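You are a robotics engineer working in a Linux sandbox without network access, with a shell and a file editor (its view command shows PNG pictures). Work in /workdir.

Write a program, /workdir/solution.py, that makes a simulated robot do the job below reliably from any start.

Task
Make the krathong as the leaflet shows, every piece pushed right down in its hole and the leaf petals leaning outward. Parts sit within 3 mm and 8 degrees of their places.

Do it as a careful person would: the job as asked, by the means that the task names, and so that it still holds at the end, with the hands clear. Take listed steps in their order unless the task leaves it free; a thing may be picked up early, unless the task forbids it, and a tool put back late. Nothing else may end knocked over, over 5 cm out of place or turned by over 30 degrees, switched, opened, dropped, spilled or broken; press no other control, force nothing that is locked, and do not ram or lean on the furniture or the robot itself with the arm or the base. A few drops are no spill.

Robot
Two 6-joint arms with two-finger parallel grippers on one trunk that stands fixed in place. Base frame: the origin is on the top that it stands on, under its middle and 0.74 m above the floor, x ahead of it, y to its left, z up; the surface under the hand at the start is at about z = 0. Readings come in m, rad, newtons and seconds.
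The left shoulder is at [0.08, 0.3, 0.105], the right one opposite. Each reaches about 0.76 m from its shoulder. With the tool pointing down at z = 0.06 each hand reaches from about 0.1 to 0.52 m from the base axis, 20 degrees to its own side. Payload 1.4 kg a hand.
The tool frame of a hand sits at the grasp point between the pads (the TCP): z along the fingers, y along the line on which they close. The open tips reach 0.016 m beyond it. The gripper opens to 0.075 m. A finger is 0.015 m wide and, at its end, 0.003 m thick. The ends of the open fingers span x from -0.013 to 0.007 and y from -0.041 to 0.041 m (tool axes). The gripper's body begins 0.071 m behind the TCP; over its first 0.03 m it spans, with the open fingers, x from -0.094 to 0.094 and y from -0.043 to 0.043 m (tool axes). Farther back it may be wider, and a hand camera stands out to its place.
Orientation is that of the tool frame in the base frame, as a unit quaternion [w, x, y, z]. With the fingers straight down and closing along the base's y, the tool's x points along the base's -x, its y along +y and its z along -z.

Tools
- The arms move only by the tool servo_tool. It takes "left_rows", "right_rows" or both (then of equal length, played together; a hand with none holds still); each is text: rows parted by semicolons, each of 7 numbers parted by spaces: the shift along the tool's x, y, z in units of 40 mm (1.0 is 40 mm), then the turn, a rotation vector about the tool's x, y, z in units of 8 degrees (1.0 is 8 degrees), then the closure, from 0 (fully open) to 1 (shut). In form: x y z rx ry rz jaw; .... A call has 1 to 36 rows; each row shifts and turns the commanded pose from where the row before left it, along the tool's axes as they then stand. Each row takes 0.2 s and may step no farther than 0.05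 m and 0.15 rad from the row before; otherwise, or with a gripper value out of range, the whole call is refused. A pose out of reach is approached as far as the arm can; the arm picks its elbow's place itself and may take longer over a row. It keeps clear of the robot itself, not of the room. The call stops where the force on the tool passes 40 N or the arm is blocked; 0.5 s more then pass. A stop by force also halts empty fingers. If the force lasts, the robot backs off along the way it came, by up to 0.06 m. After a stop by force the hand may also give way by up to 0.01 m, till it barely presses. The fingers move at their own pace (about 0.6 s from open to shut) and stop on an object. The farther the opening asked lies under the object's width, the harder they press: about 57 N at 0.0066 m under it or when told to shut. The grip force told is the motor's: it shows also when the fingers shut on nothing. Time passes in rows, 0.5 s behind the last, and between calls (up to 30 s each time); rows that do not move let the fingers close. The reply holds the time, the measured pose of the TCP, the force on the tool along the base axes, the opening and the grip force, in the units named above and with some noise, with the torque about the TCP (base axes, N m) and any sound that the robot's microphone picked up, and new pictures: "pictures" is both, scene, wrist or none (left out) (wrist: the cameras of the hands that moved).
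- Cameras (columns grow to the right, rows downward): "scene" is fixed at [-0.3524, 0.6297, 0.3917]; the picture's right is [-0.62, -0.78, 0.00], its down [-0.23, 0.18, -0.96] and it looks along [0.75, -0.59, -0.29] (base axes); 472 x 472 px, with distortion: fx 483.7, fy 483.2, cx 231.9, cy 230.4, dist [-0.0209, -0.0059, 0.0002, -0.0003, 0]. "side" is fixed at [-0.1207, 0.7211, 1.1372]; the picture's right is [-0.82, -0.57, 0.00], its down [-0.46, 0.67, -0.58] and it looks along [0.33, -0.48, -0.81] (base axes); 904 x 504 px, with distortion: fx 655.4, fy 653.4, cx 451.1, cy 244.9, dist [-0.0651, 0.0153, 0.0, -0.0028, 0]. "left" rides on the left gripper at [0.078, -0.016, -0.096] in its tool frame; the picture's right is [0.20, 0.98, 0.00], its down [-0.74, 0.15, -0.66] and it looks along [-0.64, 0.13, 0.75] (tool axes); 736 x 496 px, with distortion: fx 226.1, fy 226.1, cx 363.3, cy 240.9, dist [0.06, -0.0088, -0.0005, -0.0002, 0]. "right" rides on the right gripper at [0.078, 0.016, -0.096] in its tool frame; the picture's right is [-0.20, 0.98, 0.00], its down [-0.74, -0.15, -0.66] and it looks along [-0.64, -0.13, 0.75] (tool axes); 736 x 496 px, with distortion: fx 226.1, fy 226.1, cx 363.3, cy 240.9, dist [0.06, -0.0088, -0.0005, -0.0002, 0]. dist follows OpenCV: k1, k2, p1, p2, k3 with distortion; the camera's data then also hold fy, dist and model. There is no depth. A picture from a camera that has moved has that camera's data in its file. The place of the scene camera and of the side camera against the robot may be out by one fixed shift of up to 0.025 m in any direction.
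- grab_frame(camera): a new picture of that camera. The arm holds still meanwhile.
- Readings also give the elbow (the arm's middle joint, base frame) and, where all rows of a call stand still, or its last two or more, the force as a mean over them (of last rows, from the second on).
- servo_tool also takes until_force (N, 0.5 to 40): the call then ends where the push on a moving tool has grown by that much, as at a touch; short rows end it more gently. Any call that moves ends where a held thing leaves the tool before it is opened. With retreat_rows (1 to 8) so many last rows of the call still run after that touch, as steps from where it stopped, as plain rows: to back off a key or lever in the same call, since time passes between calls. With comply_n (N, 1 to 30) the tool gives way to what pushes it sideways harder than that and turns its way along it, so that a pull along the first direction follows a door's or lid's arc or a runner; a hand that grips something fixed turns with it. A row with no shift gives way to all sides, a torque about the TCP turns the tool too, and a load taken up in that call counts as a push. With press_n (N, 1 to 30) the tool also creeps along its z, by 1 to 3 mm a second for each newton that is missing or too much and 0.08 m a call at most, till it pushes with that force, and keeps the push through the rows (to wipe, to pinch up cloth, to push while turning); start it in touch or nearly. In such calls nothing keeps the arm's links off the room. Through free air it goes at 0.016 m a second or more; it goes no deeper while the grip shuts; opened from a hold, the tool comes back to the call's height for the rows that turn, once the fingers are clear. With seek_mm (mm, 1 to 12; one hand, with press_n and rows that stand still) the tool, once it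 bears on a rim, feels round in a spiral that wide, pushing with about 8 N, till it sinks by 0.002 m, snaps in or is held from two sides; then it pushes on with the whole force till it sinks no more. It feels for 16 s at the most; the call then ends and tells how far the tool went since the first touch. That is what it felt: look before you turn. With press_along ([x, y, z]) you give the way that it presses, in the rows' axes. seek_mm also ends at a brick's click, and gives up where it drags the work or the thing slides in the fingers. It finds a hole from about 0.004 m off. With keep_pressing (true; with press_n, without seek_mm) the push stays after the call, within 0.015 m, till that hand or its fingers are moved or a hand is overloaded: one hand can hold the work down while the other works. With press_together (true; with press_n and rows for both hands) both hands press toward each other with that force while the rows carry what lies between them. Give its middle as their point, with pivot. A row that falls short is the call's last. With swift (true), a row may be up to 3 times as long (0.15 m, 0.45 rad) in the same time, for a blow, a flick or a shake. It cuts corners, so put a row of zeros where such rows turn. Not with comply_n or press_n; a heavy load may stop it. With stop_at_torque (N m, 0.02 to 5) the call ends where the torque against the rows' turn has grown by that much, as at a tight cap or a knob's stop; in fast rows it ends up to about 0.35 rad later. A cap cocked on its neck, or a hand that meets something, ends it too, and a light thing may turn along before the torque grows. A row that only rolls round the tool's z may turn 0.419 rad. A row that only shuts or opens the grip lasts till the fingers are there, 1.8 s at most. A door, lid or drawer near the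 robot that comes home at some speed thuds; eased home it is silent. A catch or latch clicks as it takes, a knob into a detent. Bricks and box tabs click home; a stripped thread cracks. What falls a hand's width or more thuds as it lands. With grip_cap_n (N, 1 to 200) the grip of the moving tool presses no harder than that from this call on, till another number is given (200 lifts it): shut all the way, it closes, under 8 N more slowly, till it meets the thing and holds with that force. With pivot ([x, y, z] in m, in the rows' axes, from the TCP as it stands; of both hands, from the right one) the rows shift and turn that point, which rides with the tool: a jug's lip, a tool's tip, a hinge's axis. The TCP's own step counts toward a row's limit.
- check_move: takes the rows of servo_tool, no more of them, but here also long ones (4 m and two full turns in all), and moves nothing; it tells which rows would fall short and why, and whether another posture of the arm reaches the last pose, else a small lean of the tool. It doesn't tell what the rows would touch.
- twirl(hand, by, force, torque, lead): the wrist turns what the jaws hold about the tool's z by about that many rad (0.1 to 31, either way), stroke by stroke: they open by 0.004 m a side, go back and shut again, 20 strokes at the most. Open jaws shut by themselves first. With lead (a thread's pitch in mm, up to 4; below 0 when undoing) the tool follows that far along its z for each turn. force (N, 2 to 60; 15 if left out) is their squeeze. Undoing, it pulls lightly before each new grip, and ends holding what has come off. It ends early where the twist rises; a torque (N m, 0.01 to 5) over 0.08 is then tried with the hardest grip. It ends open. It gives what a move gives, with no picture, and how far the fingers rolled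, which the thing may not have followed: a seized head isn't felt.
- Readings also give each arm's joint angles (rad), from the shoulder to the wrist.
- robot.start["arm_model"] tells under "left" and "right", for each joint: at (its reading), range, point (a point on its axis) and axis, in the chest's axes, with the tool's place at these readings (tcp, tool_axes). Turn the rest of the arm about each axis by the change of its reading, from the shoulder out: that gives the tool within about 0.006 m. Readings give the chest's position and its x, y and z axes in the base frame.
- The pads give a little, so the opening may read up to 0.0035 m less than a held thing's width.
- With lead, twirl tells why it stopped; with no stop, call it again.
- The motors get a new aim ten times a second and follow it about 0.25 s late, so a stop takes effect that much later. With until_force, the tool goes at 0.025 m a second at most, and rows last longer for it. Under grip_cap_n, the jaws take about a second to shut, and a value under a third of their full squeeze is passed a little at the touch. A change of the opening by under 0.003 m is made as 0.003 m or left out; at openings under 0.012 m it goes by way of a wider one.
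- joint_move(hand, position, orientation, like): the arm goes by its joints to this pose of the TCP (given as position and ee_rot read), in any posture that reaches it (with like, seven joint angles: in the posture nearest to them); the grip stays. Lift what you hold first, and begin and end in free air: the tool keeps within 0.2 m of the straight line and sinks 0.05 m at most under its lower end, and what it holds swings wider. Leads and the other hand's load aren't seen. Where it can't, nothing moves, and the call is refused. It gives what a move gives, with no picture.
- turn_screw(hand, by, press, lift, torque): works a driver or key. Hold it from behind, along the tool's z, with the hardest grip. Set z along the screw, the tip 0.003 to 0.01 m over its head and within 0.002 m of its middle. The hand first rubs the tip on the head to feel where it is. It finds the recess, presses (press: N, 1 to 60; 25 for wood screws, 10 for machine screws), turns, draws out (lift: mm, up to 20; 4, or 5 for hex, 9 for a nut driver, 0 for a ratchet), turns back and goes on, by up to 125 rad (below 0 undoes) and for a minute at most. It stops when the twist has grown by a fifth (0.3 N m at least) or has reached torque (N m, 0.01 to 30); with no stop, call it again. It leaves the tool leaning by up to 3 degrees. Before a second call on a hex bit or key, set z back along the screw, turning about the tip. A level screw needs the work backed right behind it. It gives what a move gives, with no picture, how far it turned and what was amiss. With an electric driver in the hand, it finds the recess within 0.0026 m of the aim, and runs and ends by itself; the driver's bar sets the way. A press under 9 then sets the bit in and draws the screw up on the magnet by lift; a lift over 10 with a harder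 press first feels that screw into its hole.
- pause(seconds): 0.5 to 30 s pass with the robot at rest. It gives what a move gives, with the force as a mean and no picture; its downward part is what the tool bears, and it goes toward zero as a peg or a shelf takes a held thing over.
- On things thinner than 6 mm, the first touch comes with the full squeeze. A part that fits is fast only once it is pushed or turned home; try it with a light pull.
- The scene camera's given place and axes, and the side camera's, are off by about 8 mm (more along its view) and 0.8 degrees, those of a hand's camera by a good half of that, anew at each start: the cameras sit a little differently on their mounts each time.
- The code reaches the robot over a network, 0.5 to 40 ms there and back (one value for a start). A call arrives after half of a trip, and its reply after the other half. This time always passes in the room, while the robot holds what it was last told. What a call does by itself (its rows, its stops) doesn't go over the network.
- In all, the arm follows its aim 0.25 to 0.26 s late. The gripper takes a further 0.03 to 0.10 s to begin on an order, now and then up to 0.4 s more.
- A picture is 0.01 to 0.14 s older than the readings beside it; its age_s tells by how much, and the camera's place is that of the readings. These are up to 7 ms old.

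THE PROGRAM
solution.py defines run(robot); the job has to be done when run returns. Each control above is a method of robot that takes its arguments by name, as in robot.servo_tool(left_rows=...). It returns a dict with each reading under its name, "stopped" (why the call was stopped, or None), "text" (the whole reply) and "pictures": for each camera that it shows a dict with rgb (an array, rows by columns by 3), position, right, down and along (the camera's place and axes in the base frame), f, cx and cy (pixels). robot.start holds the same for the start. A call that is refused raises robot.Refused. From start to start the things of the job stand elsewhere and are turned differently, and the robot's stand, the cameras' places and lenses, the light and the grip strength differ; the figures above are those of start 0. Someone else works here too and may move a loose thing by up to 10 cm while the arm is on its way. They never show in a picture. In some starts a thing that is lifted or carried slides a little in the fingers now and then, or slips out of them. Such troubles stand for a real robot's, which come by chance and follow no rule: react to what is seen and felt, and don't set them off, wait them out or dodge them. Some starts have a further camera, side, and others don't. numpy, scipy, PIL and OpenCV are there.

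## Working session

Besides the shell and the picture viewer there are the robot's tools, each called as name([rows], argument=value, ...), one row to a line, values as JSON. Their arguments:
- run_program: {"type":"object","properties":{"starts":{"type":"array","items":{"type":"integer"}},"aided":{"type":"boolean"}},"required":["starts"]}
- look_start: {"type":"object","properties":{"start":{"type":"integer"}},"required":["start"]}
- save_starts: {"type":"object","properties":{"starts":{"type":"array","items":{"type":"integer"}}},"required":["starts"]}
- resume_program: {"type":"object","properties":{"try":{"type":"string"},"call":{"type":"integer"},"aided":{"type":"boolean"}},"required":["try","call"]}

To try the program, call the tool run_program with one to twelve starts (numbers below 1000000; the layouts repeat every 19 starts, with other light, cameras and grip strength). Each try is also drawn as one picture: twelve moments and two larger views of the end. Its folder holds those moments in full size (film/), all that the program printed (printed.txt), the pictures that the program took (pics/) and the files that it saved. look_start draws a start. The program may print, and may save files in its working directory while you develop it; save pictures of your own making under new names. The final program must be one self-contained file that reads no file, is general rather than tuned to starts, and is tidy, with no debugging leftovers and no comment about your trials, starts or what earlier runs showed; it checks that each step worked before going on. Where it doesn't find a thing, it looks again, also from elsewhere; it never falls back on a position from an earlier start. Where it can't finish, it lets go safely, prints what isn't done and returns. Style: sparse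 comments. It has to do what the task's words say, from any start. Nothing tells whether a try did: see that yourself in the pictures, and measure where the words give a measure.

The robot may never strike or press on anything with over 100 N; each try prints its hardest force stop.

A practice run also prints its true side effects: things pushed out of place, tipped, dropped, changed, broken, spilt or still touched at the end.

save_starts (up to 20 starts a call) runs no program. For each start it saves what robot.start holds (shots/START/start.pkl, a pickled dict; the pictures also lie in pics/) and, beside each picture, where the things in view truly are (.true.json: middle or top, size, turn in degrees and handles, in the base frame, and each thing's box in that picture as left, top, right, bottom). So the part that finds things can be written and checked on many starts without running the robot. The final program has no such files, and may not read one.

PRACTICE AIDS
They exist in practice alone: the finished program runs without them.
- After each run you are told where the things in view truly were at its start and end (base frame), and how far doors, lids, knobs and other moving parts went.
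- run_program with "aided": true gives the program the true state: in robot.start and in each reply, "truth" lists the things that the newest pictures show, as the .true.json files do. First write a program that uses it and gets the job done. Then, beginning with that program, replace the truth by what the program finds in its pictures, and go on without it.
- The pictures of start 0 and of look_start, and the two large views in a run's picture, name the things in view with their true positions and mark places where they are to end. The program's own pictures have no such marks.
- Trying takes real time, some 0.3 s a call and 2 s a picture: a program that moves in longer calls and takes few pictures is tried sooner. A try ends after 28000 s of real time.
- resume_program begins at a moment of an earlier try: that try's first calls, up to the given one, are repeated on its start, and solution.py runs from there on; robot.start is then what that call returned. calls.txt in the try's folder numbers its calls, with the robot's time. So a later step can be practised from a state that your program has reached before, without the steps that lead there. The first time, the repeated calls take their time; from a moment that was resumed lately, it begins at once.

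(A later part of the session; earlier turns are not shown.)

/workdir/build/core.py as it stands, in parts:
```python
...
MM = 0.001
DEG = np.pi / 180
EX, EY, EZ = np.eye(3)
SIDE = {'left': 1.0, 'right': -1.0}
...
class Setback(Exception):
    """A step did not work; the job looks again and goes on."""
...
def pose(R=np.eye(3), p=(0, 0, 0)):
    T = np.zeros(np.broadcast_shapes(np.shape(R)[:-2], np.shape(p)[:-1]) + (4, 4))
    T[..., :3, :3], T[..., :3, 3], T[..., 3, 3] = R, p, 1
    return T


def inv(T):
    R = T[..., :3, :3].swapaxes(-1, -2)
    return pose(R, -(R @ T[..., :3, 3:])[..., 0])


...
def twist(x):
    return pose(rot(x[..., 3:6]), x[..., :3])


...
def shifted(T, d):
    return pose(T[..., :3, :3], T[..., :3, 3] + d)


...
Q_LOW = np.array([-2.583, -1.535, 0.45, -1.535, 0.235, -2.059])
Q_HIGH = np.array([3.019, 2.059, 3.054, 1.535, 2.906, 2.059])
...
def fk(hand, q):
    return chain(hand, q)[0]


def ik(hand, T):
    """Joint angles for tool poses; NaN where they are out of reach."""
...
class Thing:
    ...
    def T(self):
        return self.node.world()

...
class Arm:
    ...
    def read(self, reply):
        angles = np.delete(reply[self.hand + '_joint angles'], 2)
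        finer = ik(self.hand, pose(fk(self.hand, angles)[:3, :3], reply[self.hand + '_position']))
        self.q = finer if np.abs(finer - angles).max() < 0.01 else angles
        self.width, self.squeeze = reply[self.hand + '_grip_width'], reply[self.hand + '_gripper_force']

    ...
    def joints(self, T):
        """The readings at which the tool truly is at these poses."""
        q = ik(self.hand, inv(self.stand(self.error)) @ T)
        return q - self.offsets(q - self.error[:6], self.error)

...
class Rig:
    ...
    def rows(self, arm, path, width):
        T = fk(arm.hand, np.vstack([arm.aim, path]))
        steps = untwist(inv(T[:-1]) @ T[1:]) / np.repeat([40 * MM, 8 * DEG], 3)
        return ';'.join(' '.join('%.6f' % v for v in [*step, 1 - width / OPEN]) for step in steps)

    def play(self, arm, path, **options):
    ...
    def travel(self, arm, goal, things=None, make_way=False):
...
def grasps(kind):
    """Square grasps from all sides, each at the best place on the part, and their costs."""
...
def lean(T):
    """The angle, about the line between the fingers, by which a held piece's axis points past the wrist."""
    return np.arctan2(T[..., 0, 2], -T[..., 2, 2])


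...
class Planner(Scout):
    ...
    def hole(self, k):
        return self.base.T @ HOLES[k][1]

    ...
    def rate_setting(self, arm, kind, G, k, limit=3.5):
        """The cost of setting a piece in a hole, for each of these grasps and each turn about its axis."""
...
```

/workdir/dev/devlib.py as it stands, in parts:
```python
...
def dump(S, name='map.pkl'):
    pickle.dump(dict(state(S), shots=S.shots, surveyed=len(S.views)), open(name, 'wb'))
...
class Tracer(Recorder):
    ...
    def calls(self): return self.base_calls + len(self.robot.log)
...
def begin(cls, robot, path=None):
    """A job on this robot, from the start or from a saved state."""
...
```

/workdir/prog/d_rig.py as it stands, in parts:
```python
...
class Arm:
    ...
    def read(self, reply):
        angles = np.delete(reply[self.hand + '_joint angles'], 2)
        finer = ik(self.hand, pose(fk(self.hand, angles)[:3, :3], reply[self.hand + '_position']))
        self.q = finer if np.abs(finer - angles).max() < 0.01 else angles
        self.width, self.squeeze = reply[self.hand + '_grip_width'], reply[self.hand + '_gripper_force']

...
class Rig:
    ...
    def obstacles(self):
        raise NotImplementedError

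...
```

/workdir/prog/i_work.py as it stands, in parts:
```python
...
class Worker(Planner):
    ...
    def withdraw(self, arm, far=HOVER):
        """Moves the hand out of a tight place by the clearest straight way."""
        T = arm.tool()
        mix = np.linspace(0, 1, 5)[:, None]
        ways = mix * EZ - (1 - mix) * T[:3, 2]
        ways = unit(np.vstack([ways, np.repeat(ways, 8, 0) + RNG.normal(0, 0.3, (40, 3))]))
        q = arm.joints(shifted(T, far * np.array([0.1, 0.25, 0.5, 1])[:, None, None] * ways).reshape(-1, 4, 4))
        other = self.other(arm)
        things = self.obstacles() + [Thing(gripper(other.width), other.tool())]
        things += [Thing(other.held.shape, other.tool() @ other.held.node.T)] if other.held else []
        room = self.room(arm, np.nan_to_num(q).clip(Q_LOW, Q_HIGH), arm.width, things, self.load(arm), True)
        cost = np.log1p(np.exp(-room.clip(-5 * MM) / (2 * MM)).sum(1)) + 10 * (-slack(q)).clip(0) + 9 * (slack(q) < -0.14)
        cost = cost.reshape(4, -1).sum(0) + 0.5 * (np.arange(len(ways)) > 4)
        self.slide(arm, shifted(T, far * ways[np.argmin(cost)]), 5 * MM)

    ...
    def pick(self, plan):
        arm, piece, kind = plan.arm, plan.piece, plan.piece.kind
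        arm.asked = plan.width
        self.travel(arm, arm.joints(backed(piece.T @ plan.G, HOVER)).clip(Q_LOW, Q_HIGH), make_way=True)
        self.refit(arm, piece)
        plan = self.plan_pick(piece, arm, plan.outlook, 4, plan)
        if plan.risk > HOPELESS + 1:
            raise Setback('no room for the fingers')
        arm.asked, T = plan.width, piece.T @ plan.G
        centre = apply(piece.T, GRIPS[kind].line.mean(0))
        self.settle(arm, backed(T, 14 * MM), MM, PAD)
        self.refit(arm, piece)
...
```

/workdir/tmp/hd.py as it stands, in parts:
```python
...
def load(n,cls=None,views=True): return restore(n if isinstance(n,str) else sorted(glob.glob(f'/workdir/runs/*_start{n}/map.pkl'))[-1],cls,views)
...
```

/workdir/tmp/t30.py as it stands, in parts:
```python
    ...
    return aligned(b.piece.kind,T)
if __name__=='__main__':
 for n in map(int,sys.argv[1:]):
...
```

View /workdir/tmp/m.png

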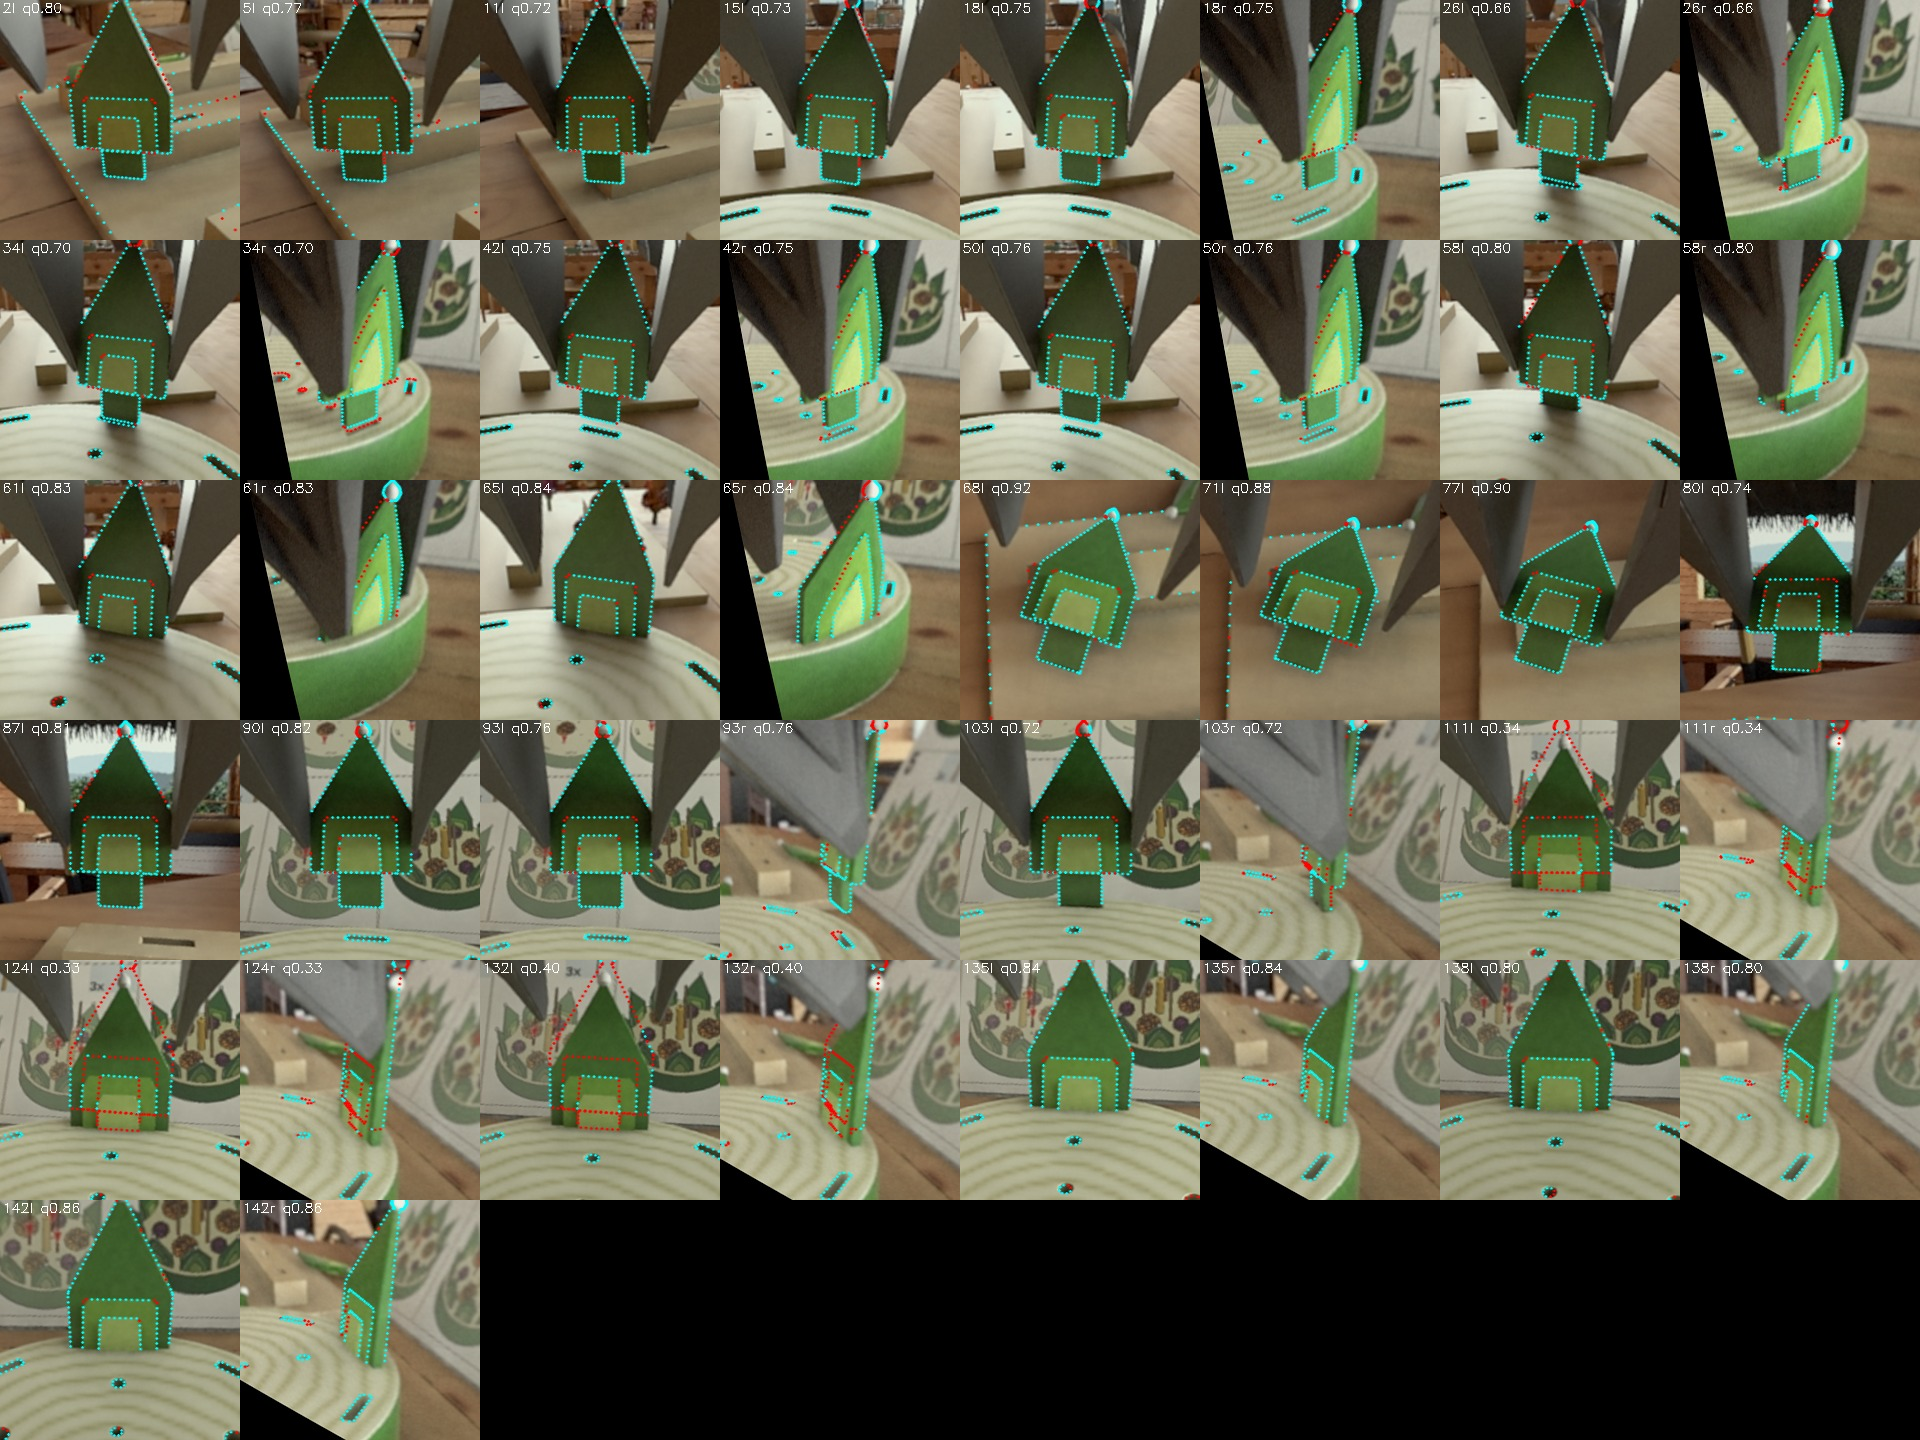

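```bash
cd /workdir
cat > tmp/c1.py <<'EOF'
from hd import *
L=pickle.load(open('/workdir/runs/%s/calls.pkl'%sys.argv[1],'rb'));a,b=int(sys.argv[2]),int(sys.argv[3]);t=0
for i,(n,k,r) in enumerate(L,1):
    if n!='servo_tool': continue
    h='left' if 'left_rows' in k else 'right';rows=np.array([[float(x) for x in s.split()] for s in k[h+'_rows'].split(';')])
    if a<=i<=b: print(i,h[0],len(rows),'dt%.1f'%(r['time_s']-t),'ask%.1f'%(75*(1-rows[-1,6])),'w%.1f f%.1f'%(r[h+'_grip_width']*1e3,r[h+'_gripper_force']),np.round(np.array(r[h+'_position'])*1e3,1),np.round(r[h+'_ft_force']),{x:y for x,y in k.items() if 'rows' not in x})
    t=r['time_s']
EOF
cd tmp; python c1.py 032_start9 5 12; python c1.py 032_start9 19 58;  python c1.py 032_start9 71 87
```

```text
6 l 10 dt2.8 ask57.6 w57.0 f0.1 [340.9 324.8  50.4] [0. 1. 0.] {}
7 l 10 dt2.5 ask57.6 w57.0 f0.0 [342.1 324.   47.2] [-1. -1.  0.] {}
8 l 1 dt1.3 ask0.0 w43.8 f3.0 [342.1 323.7  47.3] [ 0. -0. -0.] {'grip_cap_n': 2}
9 l 2 dt1.5 ask44.7 w43.3 f1.7 [342.3 323.6  47.5] [-0. -0. -0.] {}
10 l 6 dt1.7 ask44.7 w43.3 f1.8 [327.9 333.5  68.3] [-2. -0. -1.] {}
12 l 1 dt1.2 ask44.7 w43.3 f1.7 [327.9 334.   68.3] [-0. -0. -1.] {}
19 l 10 dt2.9 ask44.7 w43.3 f1.8 [ 316.1 -175.7   83.1] [-1.  1. -0.] {}
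20 l 9 dt2.3 ask44.7 w43.3 f1.4 [ 315.6 -174.7   76.1] [-3.  4. -2.] {}
21 l 9 dt2.3 ask44.7 w43.3 f0.9 [ 315.4 -176.2   80.5] [ 2. -2.  1.] {}
22 l 9 dt2.4 ask44.7 w43.3 f1.5 [ 314.8 -175.8   81.3] [-2.  3. -0.] {}
23 l 9 dt2.3 ask44.7 w43.3 f1.1 [ 315.  -175.8   84.2] [ 4. -6.  2.] {}
24 l 9 dt2.4 ask44.7 w43.3 f1.3 [ 316.7 -174.9   82.4] [-2.  2.  0.] {}
27 l 10 dt3.5 ask44.7 w43.3 f0.9 [ 316.6 -174.5   82.4] [ 4. -5.  1.] {}
28 l 9 dt2.4 ask44.7 w43.3 f1.0 [ 316.9 -174.4   81.1] [ 2. -3.  0.] {}
29 l 9 dt2.3 ask44.7 w43.3 f1.2 [ 316.2 -173.9   81.7] [ 0. -0.  0.] {}
30 l 9 dt2.4 ask44.7 w43.3 f1.3 [ 316.9 -174.    81.3] [ 4. -4.  2.] {}
31 l 9 dt2.3 ask44.7 w43.3 f1.5 [ 316.3 -174.6   87.3] [ 1. -1.  1.] {}
32 l 9 dt2.3 ask44.7 w43.3 f0.8 [ 315.  -174.6   83.3] [-5.  8. -2.] {}
35 l 9 dt2.9 ask44.7 w43.3 f1.2 [ 316.  -175.8   83.3] [-1.  1. -1.] {}
36 l 9 dt2.4 ask44.7 w43.3 f1.2 [ 316.3 -175.6   84.2] [ 2. -2.  0.] {}
37 l 9 dt2.3 ask44.7 w43.3 f1.5 [ 316. -175.   87.] [-0.  1. -0.] {}
38 l 9 dt2.3 ask44.7 w43.3 f1.1 [ 315.4 -175.4   84.7] [-1.  1. -0.] {}
39 l 9 dt2.4 ask44.7 w43.3 f1.4 [ 314.6 -174.8   81.4] [ 1. -1.  0.] {}
40 l 9 dt2.3 ask44.7 w43.3 f1.3 [ 316.6 -175.6   87. ] [-1.  0. -0.] {}
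43 l 9 dt2.7 ask44.7 w43.3 f1.2 [ 315.4 -174.6   81.6] [ 0. -0.  0.] {}
44 l 9 dt2.4 ask44.7 w43.3 f1.2 [ 318.  -175.3   83.5] [-1.  0. -0.] {}
45 l 9 dt2.3 ask44.7 w43.3 f0.9 [ 315.9 -174.2   80.5] [ 0. -1.  1.] {}
46 l 9 dt2.4 ask44.7 w43.3 f0.9 [ 315.9 -174.2   80.8] [ 1.  0. -0.] {}
47 l 9 dt2.3 ask44.7 w43.3 f0.7 [ 317.9 -175.    84.4] [ 1. -1.  0.] {}
48 l 9 dt2.3 ask44.7 w43.3 f1.2 [ 317.8 -175.3   87.5] [ 5. -6.  2.] {}
51 l 25 dt5.9 ask44.7 w43.3 f1.2 [ 316.7 -174.6   73.9] [ 0. -0. -0.] {}
53 l 1 dt0.8 ask44.7 w43.3 f0.8 [ 316.7 -174.6   73.9] [ 0. -0. -0.] {}
55 l 1 dt0.8 ask44.7 w43.3 f1.0 [ 316.7 -174.6   73.9] [ 0.  1. -1.] {}
57 l 1 dt0.8 ask44.7 w43.3 f1.3 [ 316.7 -174.6   73.9] [-0. -0.  0.] {}
72 l 10 dt2.8 ask62.2 w61.4 f0.0 [422.8 297.6  50.3] [-1.  0.  0.] {}
73 l 10 dt2.5 ask62.2 w61.4 f0.1 [422.4 297.5  47.2] [-0.  0. -0.] {}
74 l 1 dt1.8 ask0.0 w45.5 f1.4 [422.9 297.8  47.4] [-1.  1.  1.] {'grip_cap_n': 2}
75 l 2 dt1.5 ask46.7 w46.4 f0.1 [422.8 297.9  47.4] [0. 1. 0.] {}
76 l 7 dt1.9 ask46.7 w46.6 f0.7 [424.1 297.9  76.4] [-5.  0. -1.] {}
78 l 1 dt1.5 ask46.7 w46.6 f1.1 [424.4 297.8  76.6] [-2. -0.  0.] {}
79 l 13 dt3.1 ask46.7 w46.6 f0.6 [464.  302.1  77. ] [ 0. -0.  1.] {}
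81 l 12 dt3.1 ask46.7 w46.6 f0.8 [461.7 301.9  50.2] [-2.  0.  0.] {}
82 l 9 dt2.4 ask46.7 w46.6 f1.0 [462.5 301.1  50.9] [-1. -1. -1.] {}
83 l 9 dt2.3 ask46.7 w46.6 f0.8 [461.3 301.8  51.7] [1. 1. 0.] {}
84 l 9 dt2.4 ask46.7 w46.6 f0.1 [446.9 300.9  52.5] [-3.  0. -1.] {}
85 l 9 dt2.3 ask46.7 w46.9 f2.6 [446.7 302.6  54.1] [-0. -1. -1.] {}
86 l 7 dt1.9 ask46.7 w46.9 f1.8 [451.4 302.6  76.2] [ 0. -0. -2.] {}
```

```bash
cd /workdir/tmp; cat > c2.py <<'EOF'
from hd import *
np.set_printoptions(precision=1,suppress=True,linewidth=200)
def cmds(run,state):
    L=pickle.load(open('/workdir/runs/%s/calls.pkl'%run,'rb'));d=pickle.load(open(state,'rb'));T={h:fk(h,d['aim'][h]) for h in SIDE};out=[]
    for i,(n,k,r) in enumerate(L,1):
        if n!='servo_tool': continue
        h='left' if 'left_rows' in k else 'right';rows=np.array([[float(x) for x in s.split()] for s in k[h+'_rows'].split(';')]);Q=[ik(h,T[h])]
        for x in rows: T[h]=T[h]@twist(x[:6]*np.repeat([.04,8*DEG],3));Q.append(ik(h,T[h]))
        ang=np.delete(r[h+'_joint angles'],2);q=ik(h,pose(fk(h,ang)[:3,:3],r[h+'_position']))
        out.append((i,h,np.array(Q),q,r))
    return out
if __name__=='__main__':
  for i,h,Q,q,r in cmds(sys.argv[1],sys.argv[2]):
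    if int(sys.argv[3])<=i<=int(sys.argv[4]): print(i,h[0],len(Q)-1,'dcmd',(Q[-1]-Q[0])*1e3,'err',(q-Q[-1])*1e3,'xyz',(fk(h,q)-fk(h,Q[-1]))[:3,3]*1e3, Q[-1].round(2) if i%20==0 else '')
EOF
python c2.py 032_start9 ../runs/021_start9/map.pkl 19 52;python c2.py 032_start9 ../runs/021_start9/map.pkl 94 125
```

```text
19 l 10 dcmd [ -1.5 -49.6 131.8 -82.7  -7.9   0.3] err [ 0.  -0.4 -8.6  5.4  0.6  0.9] xyz [ 0.3 -0.3  2.5] 
20 l 9 dcmd [  0.1  -4.6  16.4 -11.9   0.    0.1] err [ -1.1  -4.3  17.8 -14.5  -1.9   1.7] xyz [ 0.1  0.3 -2.4] [ 1.   0.8  0.8  1.   1.1 -0.9]
21 l 9 dcmd [  0.2   5.4 -22.   16.6   0.1   0.2] err [ 0.7  4.3 -3.2  0.  -1.9 -0.5] xyz [-0.3 -0.8 -1.1] 
22 l 9 dcmd [-0.9 -1.3  2.1 -0.4 -0.3 -0.9] err [ 2.1  3.2 -4.5  2.8 -1.4  0.9] xyz [-1.1 -0.8 -0.3] 
23 l 9 dcmd [-1.1  0.8 -0.1 -0.2 -0.4 -1.2] err [ 3.6 -1.2 -8.9  7.3  0.8 -1.5] xyz [-1.5 -1.   2.9] 
24 l 9 dcmd [-0.9 -1.4  9.8 -8.  -0.3 -0.9] err [  0.1   2.6 -16.1  12.9  -1.6  -1.9] xyz [-0.1 -0.3  3. ] 
27 l 10 dcmd [  6.3  14.2 -39.2  22.4  37.4  86. ] err [ 1.8  0.9 -5.9  3.4  0.6 -2.9] xyz [-0.5 -0.7  1.2] 
28 l 9 dcmd [ 0.1 -0.9 -1.3  2.1  0.   0.1] err [ 1.2  2.   0.  -3.2  1.1 -0.5] xyz [-0.  -0.8 -0.8] 
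29 l 9 dcmd [ 0.5 -0.  -6.   5.9  0.2  0.5] err [ 1.  -1.   8.9 -8.2  0.3  1.2] xyz [-0.4 -0.3 -1.8] 
30 l 9 dcmd [-0.   2.8 -8.3  5.5 -0.  -0. ] err [-0.   5.5  1.  -3.2  0.6  4.2] xyz [ 0.2 -0.2 -3. ] 
31 l 9 dcmd [ 0.5  2.1 -7.8  5.5  0.2  0.5] err [ 1.3 -0.  -7.4  5.1  0.4 -3.4] xyz [-0.3 -0.6  2. ] 
32 l 9 dcmd [ -0.2  -3.   13.5 -10.4  -0.1  -0.2] err [ 3.6  2.8 -5.9  5.6  0.5 -2.2] xyz [-1.6 -0.7  0. ] 
35 l 9 dcmd [  3.9  -8.8  13.2 -16.9  11.8  16.4] err [  0.7   8.8 -12.6   8.2  -3.9  -1.5] xyz [-0.7 -0.8 -1. ] 
36 l 9 dcmd [-0.1 -0.  -3.3  3.3 -0.  -0.1] err [ 0.5  2.2  0.1 -2.8 -2.   2.3] xyz [-0.3 -0.7 -0.9] 
37 l 9 dcmd [ 0.5 -1.4  2.3 -1.1  0.2  0.5] err [ 0.4 -2.1 -2.8  2.9 -1.4 -2.8] xyz [-0.3 -0.2  1.8] 
38 l 9 dcmd [ 0.5 -0.7  6.6 -6.2  0.2  0.5] err [ 0.8 -2.6  2.  -1.6 -2.3  2.5] xyz [-0.8 -0.3  0.9] 
39 l 9 dcmd [-0.3  0.9 -0.8  0.  -0.1 -0.3] err [  1.3 -10.1  27.8 -18.   -4.1   0.1] xyz [-1.8  0.3 -2.2] 
40 l 9 dcmd [ -0.7   6.1 -16.8  11.   -0.3  -0.7] err [ 1.3  0.7 -9.1  8.1  0.9 -2. ] xyz [-0.5 -0.2  1.9] [ 1.   0.9  0.8  1.1  1.1 -0.8]
43 l 9 dcmd [ -0.   21.2 -32.2  27.4   2.5  -6.9] err [ 2.5 -7.6 16.7 -8.4 -1.1  1.2] xyz [-2.   0.2 -0.7] 
44 l 9 dcmd [ -1.3   7.6 -18.2  11.1  -0.5  -1.3] err [ 1.4 -4.7  8.5 -6.   1.8 -2.9] xyz [-0.4 -0.2  0.1] 
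45 l 9 dcmd [ 1.6 -7.2 14.9 -8.4  0.6  1.6] err [  0.1  -6.8  22.2 -12.6  -4.    0.8] xyz [-1.3  0.7 -2.5] 
46 l 9 dcmd [ -0.3   5.9 -15.7   9.9  -0.1  -0.3] err [-0.2 -5.2 22.4 -9.6 -6.8 -4.5] xyz [-1.7  1.1 -3.4] 
47 l 9 dcmd [ -0.3   6.4 -16.1   9.8  -0.1  -0.3] err [ -1.8  -8.2  19.4 -11.8  -4.6  -0.1] xyz [-0.2  0.7 -0.9] 
48 l 9 dcmd [ 1.  -4.4 11.  -7.   0.4  1. ] err [ -1.5 -13.6  15.5 -10.9  -2.3   0.1] xyz [0.3 0.3 3. ] 
51 l 25 dcmd [  1.8  -6.4  48.2 -36.6   5.8  -0.9] err [-1.  -3.1  9.5 -4.1 -4.6 -3.7] xyz [-0.5  0.6 -1. ] 
94 l 10 dcmd [  0.6   1.1  42.2 -49.7  -5.2 -17.3] err [-1.6 -5.4 16.2 -9.5 -7.3 -3. ] xyz [-0.9  1.1 -2.4] 
95 l 9 dcmd [ -0.6   5.4 -16.8  11.   -0.3  -0.7] err [-2.2 -8.9 14.1 -9.2 -5.6 -1.6] xyz [-0.3  1.   0.3] 
96 l 9 dcmd [ 0.7 -0.8  7.5 -6.2  0.4  0.7] err [-1.1 -5.8 10.5 -3.6 -3.6  1.5] xyz [-0.7  1.1 -0.5] 
97 l 9 dcmd [-0.2  0.9 -1.6  0.7 -0.1 -0.2] err [-2.9 -8.6 13.2 -9.  -8.  -4.4] xyz [-0.1  1.   0.3] 
98 l 9 dcmd [ 0.3 -0.8  2.7 -1.7  0.2  0.3] err [-0.5 -1.5  4.2 -1.3 -3.3  4.1] xyz [-0.5  0.1 -0.8] 
99 l 9 dcmd [-0.6 -1.7  1.5 -0.2 -0.3 -0.6] err [ -1.1  -9.6  22.8 -16.2  -3.6   1.5] xyz [-0.7  1.1 -1.6] 
101 l 1 dcmd [0. 0. 0. 0. 0. 0.] err [ -1.1  -9.6  22.6 -15.9  -3.6  -0.5] xyz [-0.7  1.2 -1.5] 
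104 l 9 dcmd [ -3.2  13.4 -36.8  35.9  -8.9   4.7] err [ -2.5  -8.5  16.8 -12.5  -5.4  -2.7] xyz [-0.   1.1 -0.5] 
105 l 9 dcmd [ 1.  -0.3  1.9 -1.   0.5  1. ] err [ 0.1 -5.8  2.5  1.2 -6.2  2.8] xyz [-1.1 -0.3  1.7] 
106 l 9 dcmd [-2.4 -2.5 10.9 -9.8 -1.3 -2.5] err [  0.2  -6.5  17.4 -12.6  -5.1  -2. ] xyz [-1.2  0.2 -1.7] 
107 l 9 dcmd [-0.2  0.9 -6.9  5.9 -0.1 -0.2] err [-0.9 -5.8  4.9 -2.3 -5.6  3.9] xyz [-0.5 -0.1  1.2] 
108 l 9 dcmd [ 0.2 -1.5  5.7 -4.   0.1  0.2] err [-1.6 -5.4  1.9  3.9 -5.   3.2] xyz [-0.5  0.8  1.5] 
109 l 9 dcmd [ 0.6  1.7 -0.8 -0.5  0.3  0.7] err [-2.6 -5.2  6.  -4.  -8.5  1.1] xyz [-0.   0.2  0.5] 
112 l 10 dcmd [  5.1  10.7 -57.5  51.4  10.9 -18.1] err [-1.3 -5.   7.3 -3.3 -2.6  2.7] xyz [-0.2  0.7  0.2] 
113 l 9 dcmd [ 0.7  1.3 -3.7  2.9  0.4  0.8] err [ 1.6 -4.4  1.3  1.3 -5.2  1.6] xyz [-1.5 -0.9  1.4] 
114 l 9 dcmd [-2.8 -2.6  7.5 -6.8 -1.5 -3. ] err [-1.1 -4.4 -0.  -0.9 -6.  -1. ] xyz [-0.  -0.4  2. ] 
115 l 9 dcmd [ 0.9 -1.7  4.7 -2.4  0.5  0.9] err [-1.7 -4.5  7.3 -5.4 -4.3  1.4] xyz [0.  0.3 0.1] 
116 l 9 dcmd [ 1.   1.1 -4.8  4.4  0.5  1. ] err [-2.2  1.6 -7.8  8.2 -2.6  2.8] xyz [0.6 0.5 0.9] 
117 l 9 dcmd [ 1.1  0.9 -1.4  1.2  0.6  1.2] err [-1.2 -2.1 -0.2  0.3 -2.6  0.8] xyz [0.2 0.1 1. ] 
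120 r 1 dcmd [0. 0. 0. 0. 0. 0.] err [-0.2 -7.2  8.4 -3.5  3.1  7.1] xyz [-1.6 -0.1 -0.1] [-0.1  0.2  1.8  0.8  0.5 -0.9]
122 r 1 dcmd [0. 0. 0. 0. 0. 0.] err [-0.2 -7.2  8.4 -3.5  3.1  7.1] xyz [-1.6 -0.1 -0.1] 
124 r 1 dcmd [0. 0. 0. 0. 0. 0.] err [-0.2 -7.2  8.4 -3.5  3.1  7.1] xyz [-1.6 -0.1 -0.1] 
125 l 10 dcmd [-12.8 -31.3  12.1  -3.3 -36.6   4.9] err [-1.4  1.3  1.2 -0.6 -1.5  1.9] xyz [ 0.3  0.3 -1.1] 
```

```bash
cd /workdir; cat > dev/fine.py <<'EOF'
from devlib import *
from core import *
STATE = '/workdir/runs/021_start9/map.pkl'
class Dev(Tracer, Worker): pass
def run(robot):
    S = begin(Dev, robot, STATE); a = S.left; G, c = grasps('petal'); out = {}
    for name, k, want in (('far', 12, -35), ('near', 8, 20)):
        g = G[np.argmin(np.abs(lean(inv(G)) / DEG - want) + 99 * ~np.isfinite(S.rate_setting(a, 'petal', G, k, 6).min(1)))]
        T = shifted(S.hole(k) @ g, 45 * MM * EZ); q = a.joints(T); S.travel(a, q, make_way=True); rec = []
        for s in [1] * 14 + [-1] * 24 + [1] * 12:
            S.play(a, [a.aim + s * 1e-3 * np.array([1, 1, -2, 2, 2, 2])]); rec.append((a.aim, a.q))
        out[name] = rec; rec = []
        for s in (1, -1, 1, -1, 1, -1):
            q = a.aim + s * 0.02 * np.array([1, 1, -2, 2, 2, 2]); S.play(a, a.aim + np.linspace(0, 1, 7)[1:, None] * (q - a.aim)); rec.append((a.aim, a.q))
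        out[name + 'big'] = rec
    pickle.dump(out, open('fine.pkl', 'wb'))
EOF
./mk.sh dev/fine.py
```

```text
v30184343
```

resume_program(try="021_start9", call=80)

```text
start 9: the program crashed; ended at 264 s after 0 calls; force stops 0; side effects: none; picture: runs/033_start9/film.png
truly, at the start (base frame, m): krathong base middle [0.355, -0.105, 0.02], turned -90.0 degrees; marigold flower middle [0.283, -0.277, 0.032], turned 169.0 degrees; marigold flower middle [0.27, -0.405, 0.035], turned -90.0 degrees; marigold flower middle [0.195, -0.472, 0.023], turned 48.0 degrees; globe amaranth flower middle [0.43, -0.242, 0.022], turned 45.0 degrees; globe amaranth flower middle [0.328, -0.533, 0.031], turned -89.0 degrees; globe amaranth flower middle [0.299, -0.338, 0.031], turned -83.0 degrees; folded leaf petal middle [0.221, 0.318, 0.016], turned -3.0 degrees; folded leaf petal middle [0.277, 0.195, 0.056], turned -90.0 degrees; folded leaf petal middle [0.277, 0.11, 0.056], turned -90.0 degrees; folded leaf petal middle [0.347, 0.32, 0.056], turned -131.0 degrees; folded leaf petal middle [0.362, 0.195, 0.056], turned -90.0 degrees; folded leaf petal middle [0.362, 0.11, 0.056], turned -90.0 degrees; folded leaf petal middle [0.438, 0.291, 0.033], turned -115.0 degrees; folded leaf petal middle [0.503, 0.201, 0.013], turned -146.0 degrees; folded leaf petal middle [0.384, 0.039, 0.014], turned 154.0 degrees
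truly, at the end (base frame, m): krathong base middle [0.355, -0.105, 0.02], turned -90.0 degrees; marigold flower middle [0.283, -0.277, 0.032], turned 169.0 degrees; marigold flower middle [0.27, -0.405, 0.035], turned -90.0 degrees; marigold flower middle [0.195, -0.472, 0.023], turned 48.0 degrees; globe amaranth flower middle [0.43, -0.242, 0.022], turned 45.0 degrees; globe amaranth flower middle [0.328, -0.533, 0.031], turned -89.0 degrees; globe amaranth flower middle [0.299, -0.338, 0.031], turned -83.0 degrees; folded leaf petal middle [0.221, 0.318, 0.016], turned -3.0 degrees; folded leaf petal middle [0.277, 0.195, 0.056], turned -90.0 degrees; folded leaf petal middle [0.277, 0.11, 0.056], turned -90.0 degrees; folded leaf petal middle [0.347, 0.32, 0.056], turned -131.0 degrees; folded leaf petal middle [0.362, 0.195, 0.056], turned -90.0 degrees; folded leaf petal middle [0.362, 0.11, 0.056], turned -90.0 degrees; folded leaf petal middle [0.438, 0.291, 0.033], turned -115.0 degrees; folded leaf petal middle [0.503, 0.201, 0.013], turned -146.0 degrees; folded leaf petal middle [0.384, 0.039, 0.014], turned 154.0 degrees
Traceback (most recent call last):
  File "solution.py", line 10, in run
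    T = shifted(S.hole(k) @ g, 45 * MM * EZ); q = a.joints(T); S.travel(a, q, make_way=True); rec = []
                                                               ~~~~~~~~^^^^^^^^^^^^^^^^^^^^^
  File "/workdir/build/v30184343/core.py", line 900, in travel
    path = self.route(arm, goal, things + [self.as_obstacle(other)])
  File "/workdir/build/v30184343/core.py", line 881, in route
    path, way, room = self.trace(arm, [start, *stops, goal], width, things)
                      ~~~~~~~~~~^^^^^^^^^^^^^^^^^^^^^^^^^^^^^^^^^^^^^^^^^^^
  File "/workdir/build/v30184343/core.py", line 862, in trace
    n = int(np.abs(b - a) @ [0.45, 0.45, 0.35, 0.25, 0.2, 0.12] / (9 * MM)) + 1
        ~~~^^^^^^^^^^^^^^^^^^^^^^^^^^^^^^^^^^^^^^^^^^^^^^^^^^^^^^^^^^^^^^^^
ValueError: cannot convert float NaN to integer
```

```bash
cd /workdir; python - <<'EOF'
s=open('prog/d_rig.py').read()
s=s.replace("""        other = self.other(arm)
        things = self.obstacles() if things is None else things
""","""        if np.isnan(goal).any():
            raise Setback('out of reach')
        other, goal = self.other(arm), goal.clip(Q_LOW, Q_HIGH)
        things = self.obstacles() if things is None else things
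""")
open('prog/d_rig.py','w').write(s)
s=open('prog/i_work.py').read()
s=s.replace(").clip(Q_LOW, Q_HIGH), make_way=True)","), make_way=True)")
open('prog/i_work.py','w').write(s)
EOF
sed -i 's/45 \* MM \* EZ/26 * MM * EZ/' dev/fine.py; ./mk.sh dev/fine.py; cat tmp/fake.py; cd tmp; python - <<'EOF'
from hd import *
S=load(9,Planner,False);a=S.left;G,c=grasps('petal')
for name, k, want in (('far', 12, -35), ('near', 8, 20)):
    g = G[np.argmin(np.abs(lean(inv(G)) / DEG - want) + 99 * ~np.isfinite(S.rate_setting(a, 'petal', G, k, 6).min(1)))]
    print(lean(inv(g))/DEG,a.joints(shifted(S.hole(k) @ g, 26 * MM * EZ)))
EOF
```

```text
v30184430
"""A kinematic stand-in for the robot: follows rows exactly, gives blank pictures."""
import pickle,numpy as np
class Fake:
    class Refused(Exception): pass
    def __init__(s,C,n):
        s.C=C;s.start=pickle.load(open(f'/workdir/shots/{n}/start.pkl','rb'));s.T={};s.w={};s.calls=0;s.rows=0
        for h in ('left','right'): s.T[h]=C.fk(h,np.delete(s.start[h+'_joint angles'],2));s.w[h]=.075
    def reply(s):
        r={'stopped':None}
        for h in s.T:
            r[h+'_position']=s.T[h][:3,3];r[h+'_joint angles']=np.insert(s.C.ik(h,s.T[h]),2,0);r[h+'_grip_width']=s.w[h];r[h+'_gripper_force']=0
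        return r
    def servo_tool(s,**k):
        s.calls+=1
        for h in s.T:
            for row in k.get(h+'_rows','').split(';'):
                if not row: continue
                v=np.array(row.split(),float);x=v[:6]*np.repeat([.04,np.radians(8)],3);s.rows+=1
                assert np.linalg.norm(x[:3])<.05 and np.linalg.norm(x[3:])<.15,x
                s.T[h]=s.T[h]@s.C.twist(x);s.w[h]=.075*(1-v[6])
        return s.reply()
    def grab_frame(s,camera): return {'pictures':{camera:s.start['pictures'][camera]}}
-37.5 [ 0.95  1.02  0.47  1.34  0.96 -1.08]
22.5 [0.58 0.45 1.52 1.02 1.19 1.98]
```

resume_program(try="021_start9", call=80)

```text
start 9: the program ran to its end; ended at 374 s after 115 calls; force stops 0; side effects: none; picture: runs/034_start9/film.png
truly, at the start (base frame, m): krathong base middle [0.355, -0.105, 0.02], turned -90.0 degrees; marigold flower middle [0.283, -0.277, 0.032], turned 169.0 degrees; marigold flower middle [0.27, -0.405, 0.035], turned -90.0 degrees; marigold flower middle [0.195, -0.472, 0.023], turned 48.0 degrees; globe amaranth flower middle [0.43, -0.242, 0.022], turned 45.0 degrees; globe amaranth flower middle [0.328, -0.533, 0.031], turned -89.0 degrees; globe amaranth flower middle [0.299, -0.338, 0.031], turned -83.0 degrees; folded leaf petal middle [0.221, 0.318, 0.016], turned -3.0 degrees; folded leaf petal middle [0.277, 0.195, 0.056], turned -90.0 degrees; folded leaf petal middle [0.277, 0.11, 0.056], turned -90.0 degrees; folded leaf petal middle [0.347, 0.32, 0.056], turned -131.0 degrees; folded leaf petal middle [0.362, 0.195, 0.056], turned -90.0 degrees; folded leaf petal middle [0.362, 0.11, 0.056], turned -90.0 degrees; folded leaf petal middle [0.438, 0.291, 0.033],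 turned -115.0 degrees; folded leaf petal middle [0.503, 0.201, 0.013], turned -146.0 degrees; folded leaf petal middle [0.384, 0.039, 0.014], turned 154.0 degrees
truly, at the end (base frame, m): krathong base middle [0.355, -0.105, 0.02], turned -90.0 degrees; marigold flower middle [0.283, -0.277, 0.032], turned 169.0 degrees; marigold flower middle [0.27, -0.405, 0.035], turned -90.0 degrees; marigold flower middle [0.195, -0.472, 0.023], turned 48.0 degrees; globe amaranth flower middle [0.43, -0.242, 0.022], turned 45.0 degrees; globe amaranth flower middle [0.328, -0.533, 0.031], turned -89.0 degrees; globe amaranth flower middle [0.299, -0.338, 0.031], turned -83.0 degrees; folded leaf petal middle [0.221, 0.318, 0.016], turned -3.0 degrees; folded leaf petal middle [0.277, 0.195, 0.056], turned -90.0 degrees; folded leaf petal middle [0.277, 0.11, 0.056], turned -90.0 degrees; folded leaf petal middle [0.347, 0.32, 0.056], turned -131.0 degrees; folded leaf petal middle [0.362, 0.195, 0.056], turned -90.0 degrees; folded leaf petal middle [0.362, 0.11, 0.056], turned -90.0 degrees; folded leaf petal middle [0.438, 0.291, 0.033], turned -115.0 degrees; folded leaf petal middle [0.503, 0.201, 0.013], turned -146.0 degrees; folded leaf petal middle [0.384, 0.039, 0.014], turned 154.0 degrees
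```

```bash
cd /workdir/tmp; python - <<'EOF'
from hd import *
d=pickle.load(open('../runs/034_start9/fine.pkl','rb'))
W,H=300,260;im=np.full((2*H,6*W,3),255,np.uint8)
for r,name in enumerate(('far','near')):
    A=np.array(d[name]);c=(A[:,0]-A[0,0])*1e3;m=(A[:,1]-A[0,0])*1e3
    for j in range(6):
        sc=3.5 if j>1 else 7;x=j*W+10+np.arange(len(A))*5.5
        for y,col in ((c[:,j],(200,0,0)),(m[:,j],(0,0,255))):
            P=np.int32(np.c_[x,r*H+H/2-y*sc]);cv2.polylines(im,[P],False,col,1,cv2.LINE_AA)
            for p in P: cv2.circle(im,tuple(map(int,p)),1,col,-1)
    print(name);print(((np.array(d[name+'big'])[:,1]-np.array(d[name+'big'])[:,0])*1e3).round(1))
cv2.imwrite('m.png',im)
EOF
```

```text
far
[[ -2.2  -0.7  -7.6   0.3  -4.8  -1.4]
 [  3.5   1.4  -5.4   4.2   7.1  10.2]
 [ -2.9 -15.   22.  -16.5  -7.    0.7]
 [  3.4 -11.8  19.5 -14.5   4.1  10.1]
 [ -1.9   2.   -4.8   2.7  -4.7  -3.1]
 [  5.5   6.4 -16.4   5.2   5.1   4.2]]
near
[[ -2.   -8.9   9.2 -11.4  -8.4   1.3]
 [  3.6   2.3   8.2  -8.4   1.5   9.9]
 [  0.4  -7.2   4.4  -5.4  -1.3   1.8]
 [  5.9   7.8  -5.3   7.5   7.6   8.2]
 [ -2.4  -4.9   2.3  -5.4  -6.5  -4.2]
 [  3.9  10.6 -10.5   8.9   5.6   4.2]]
```

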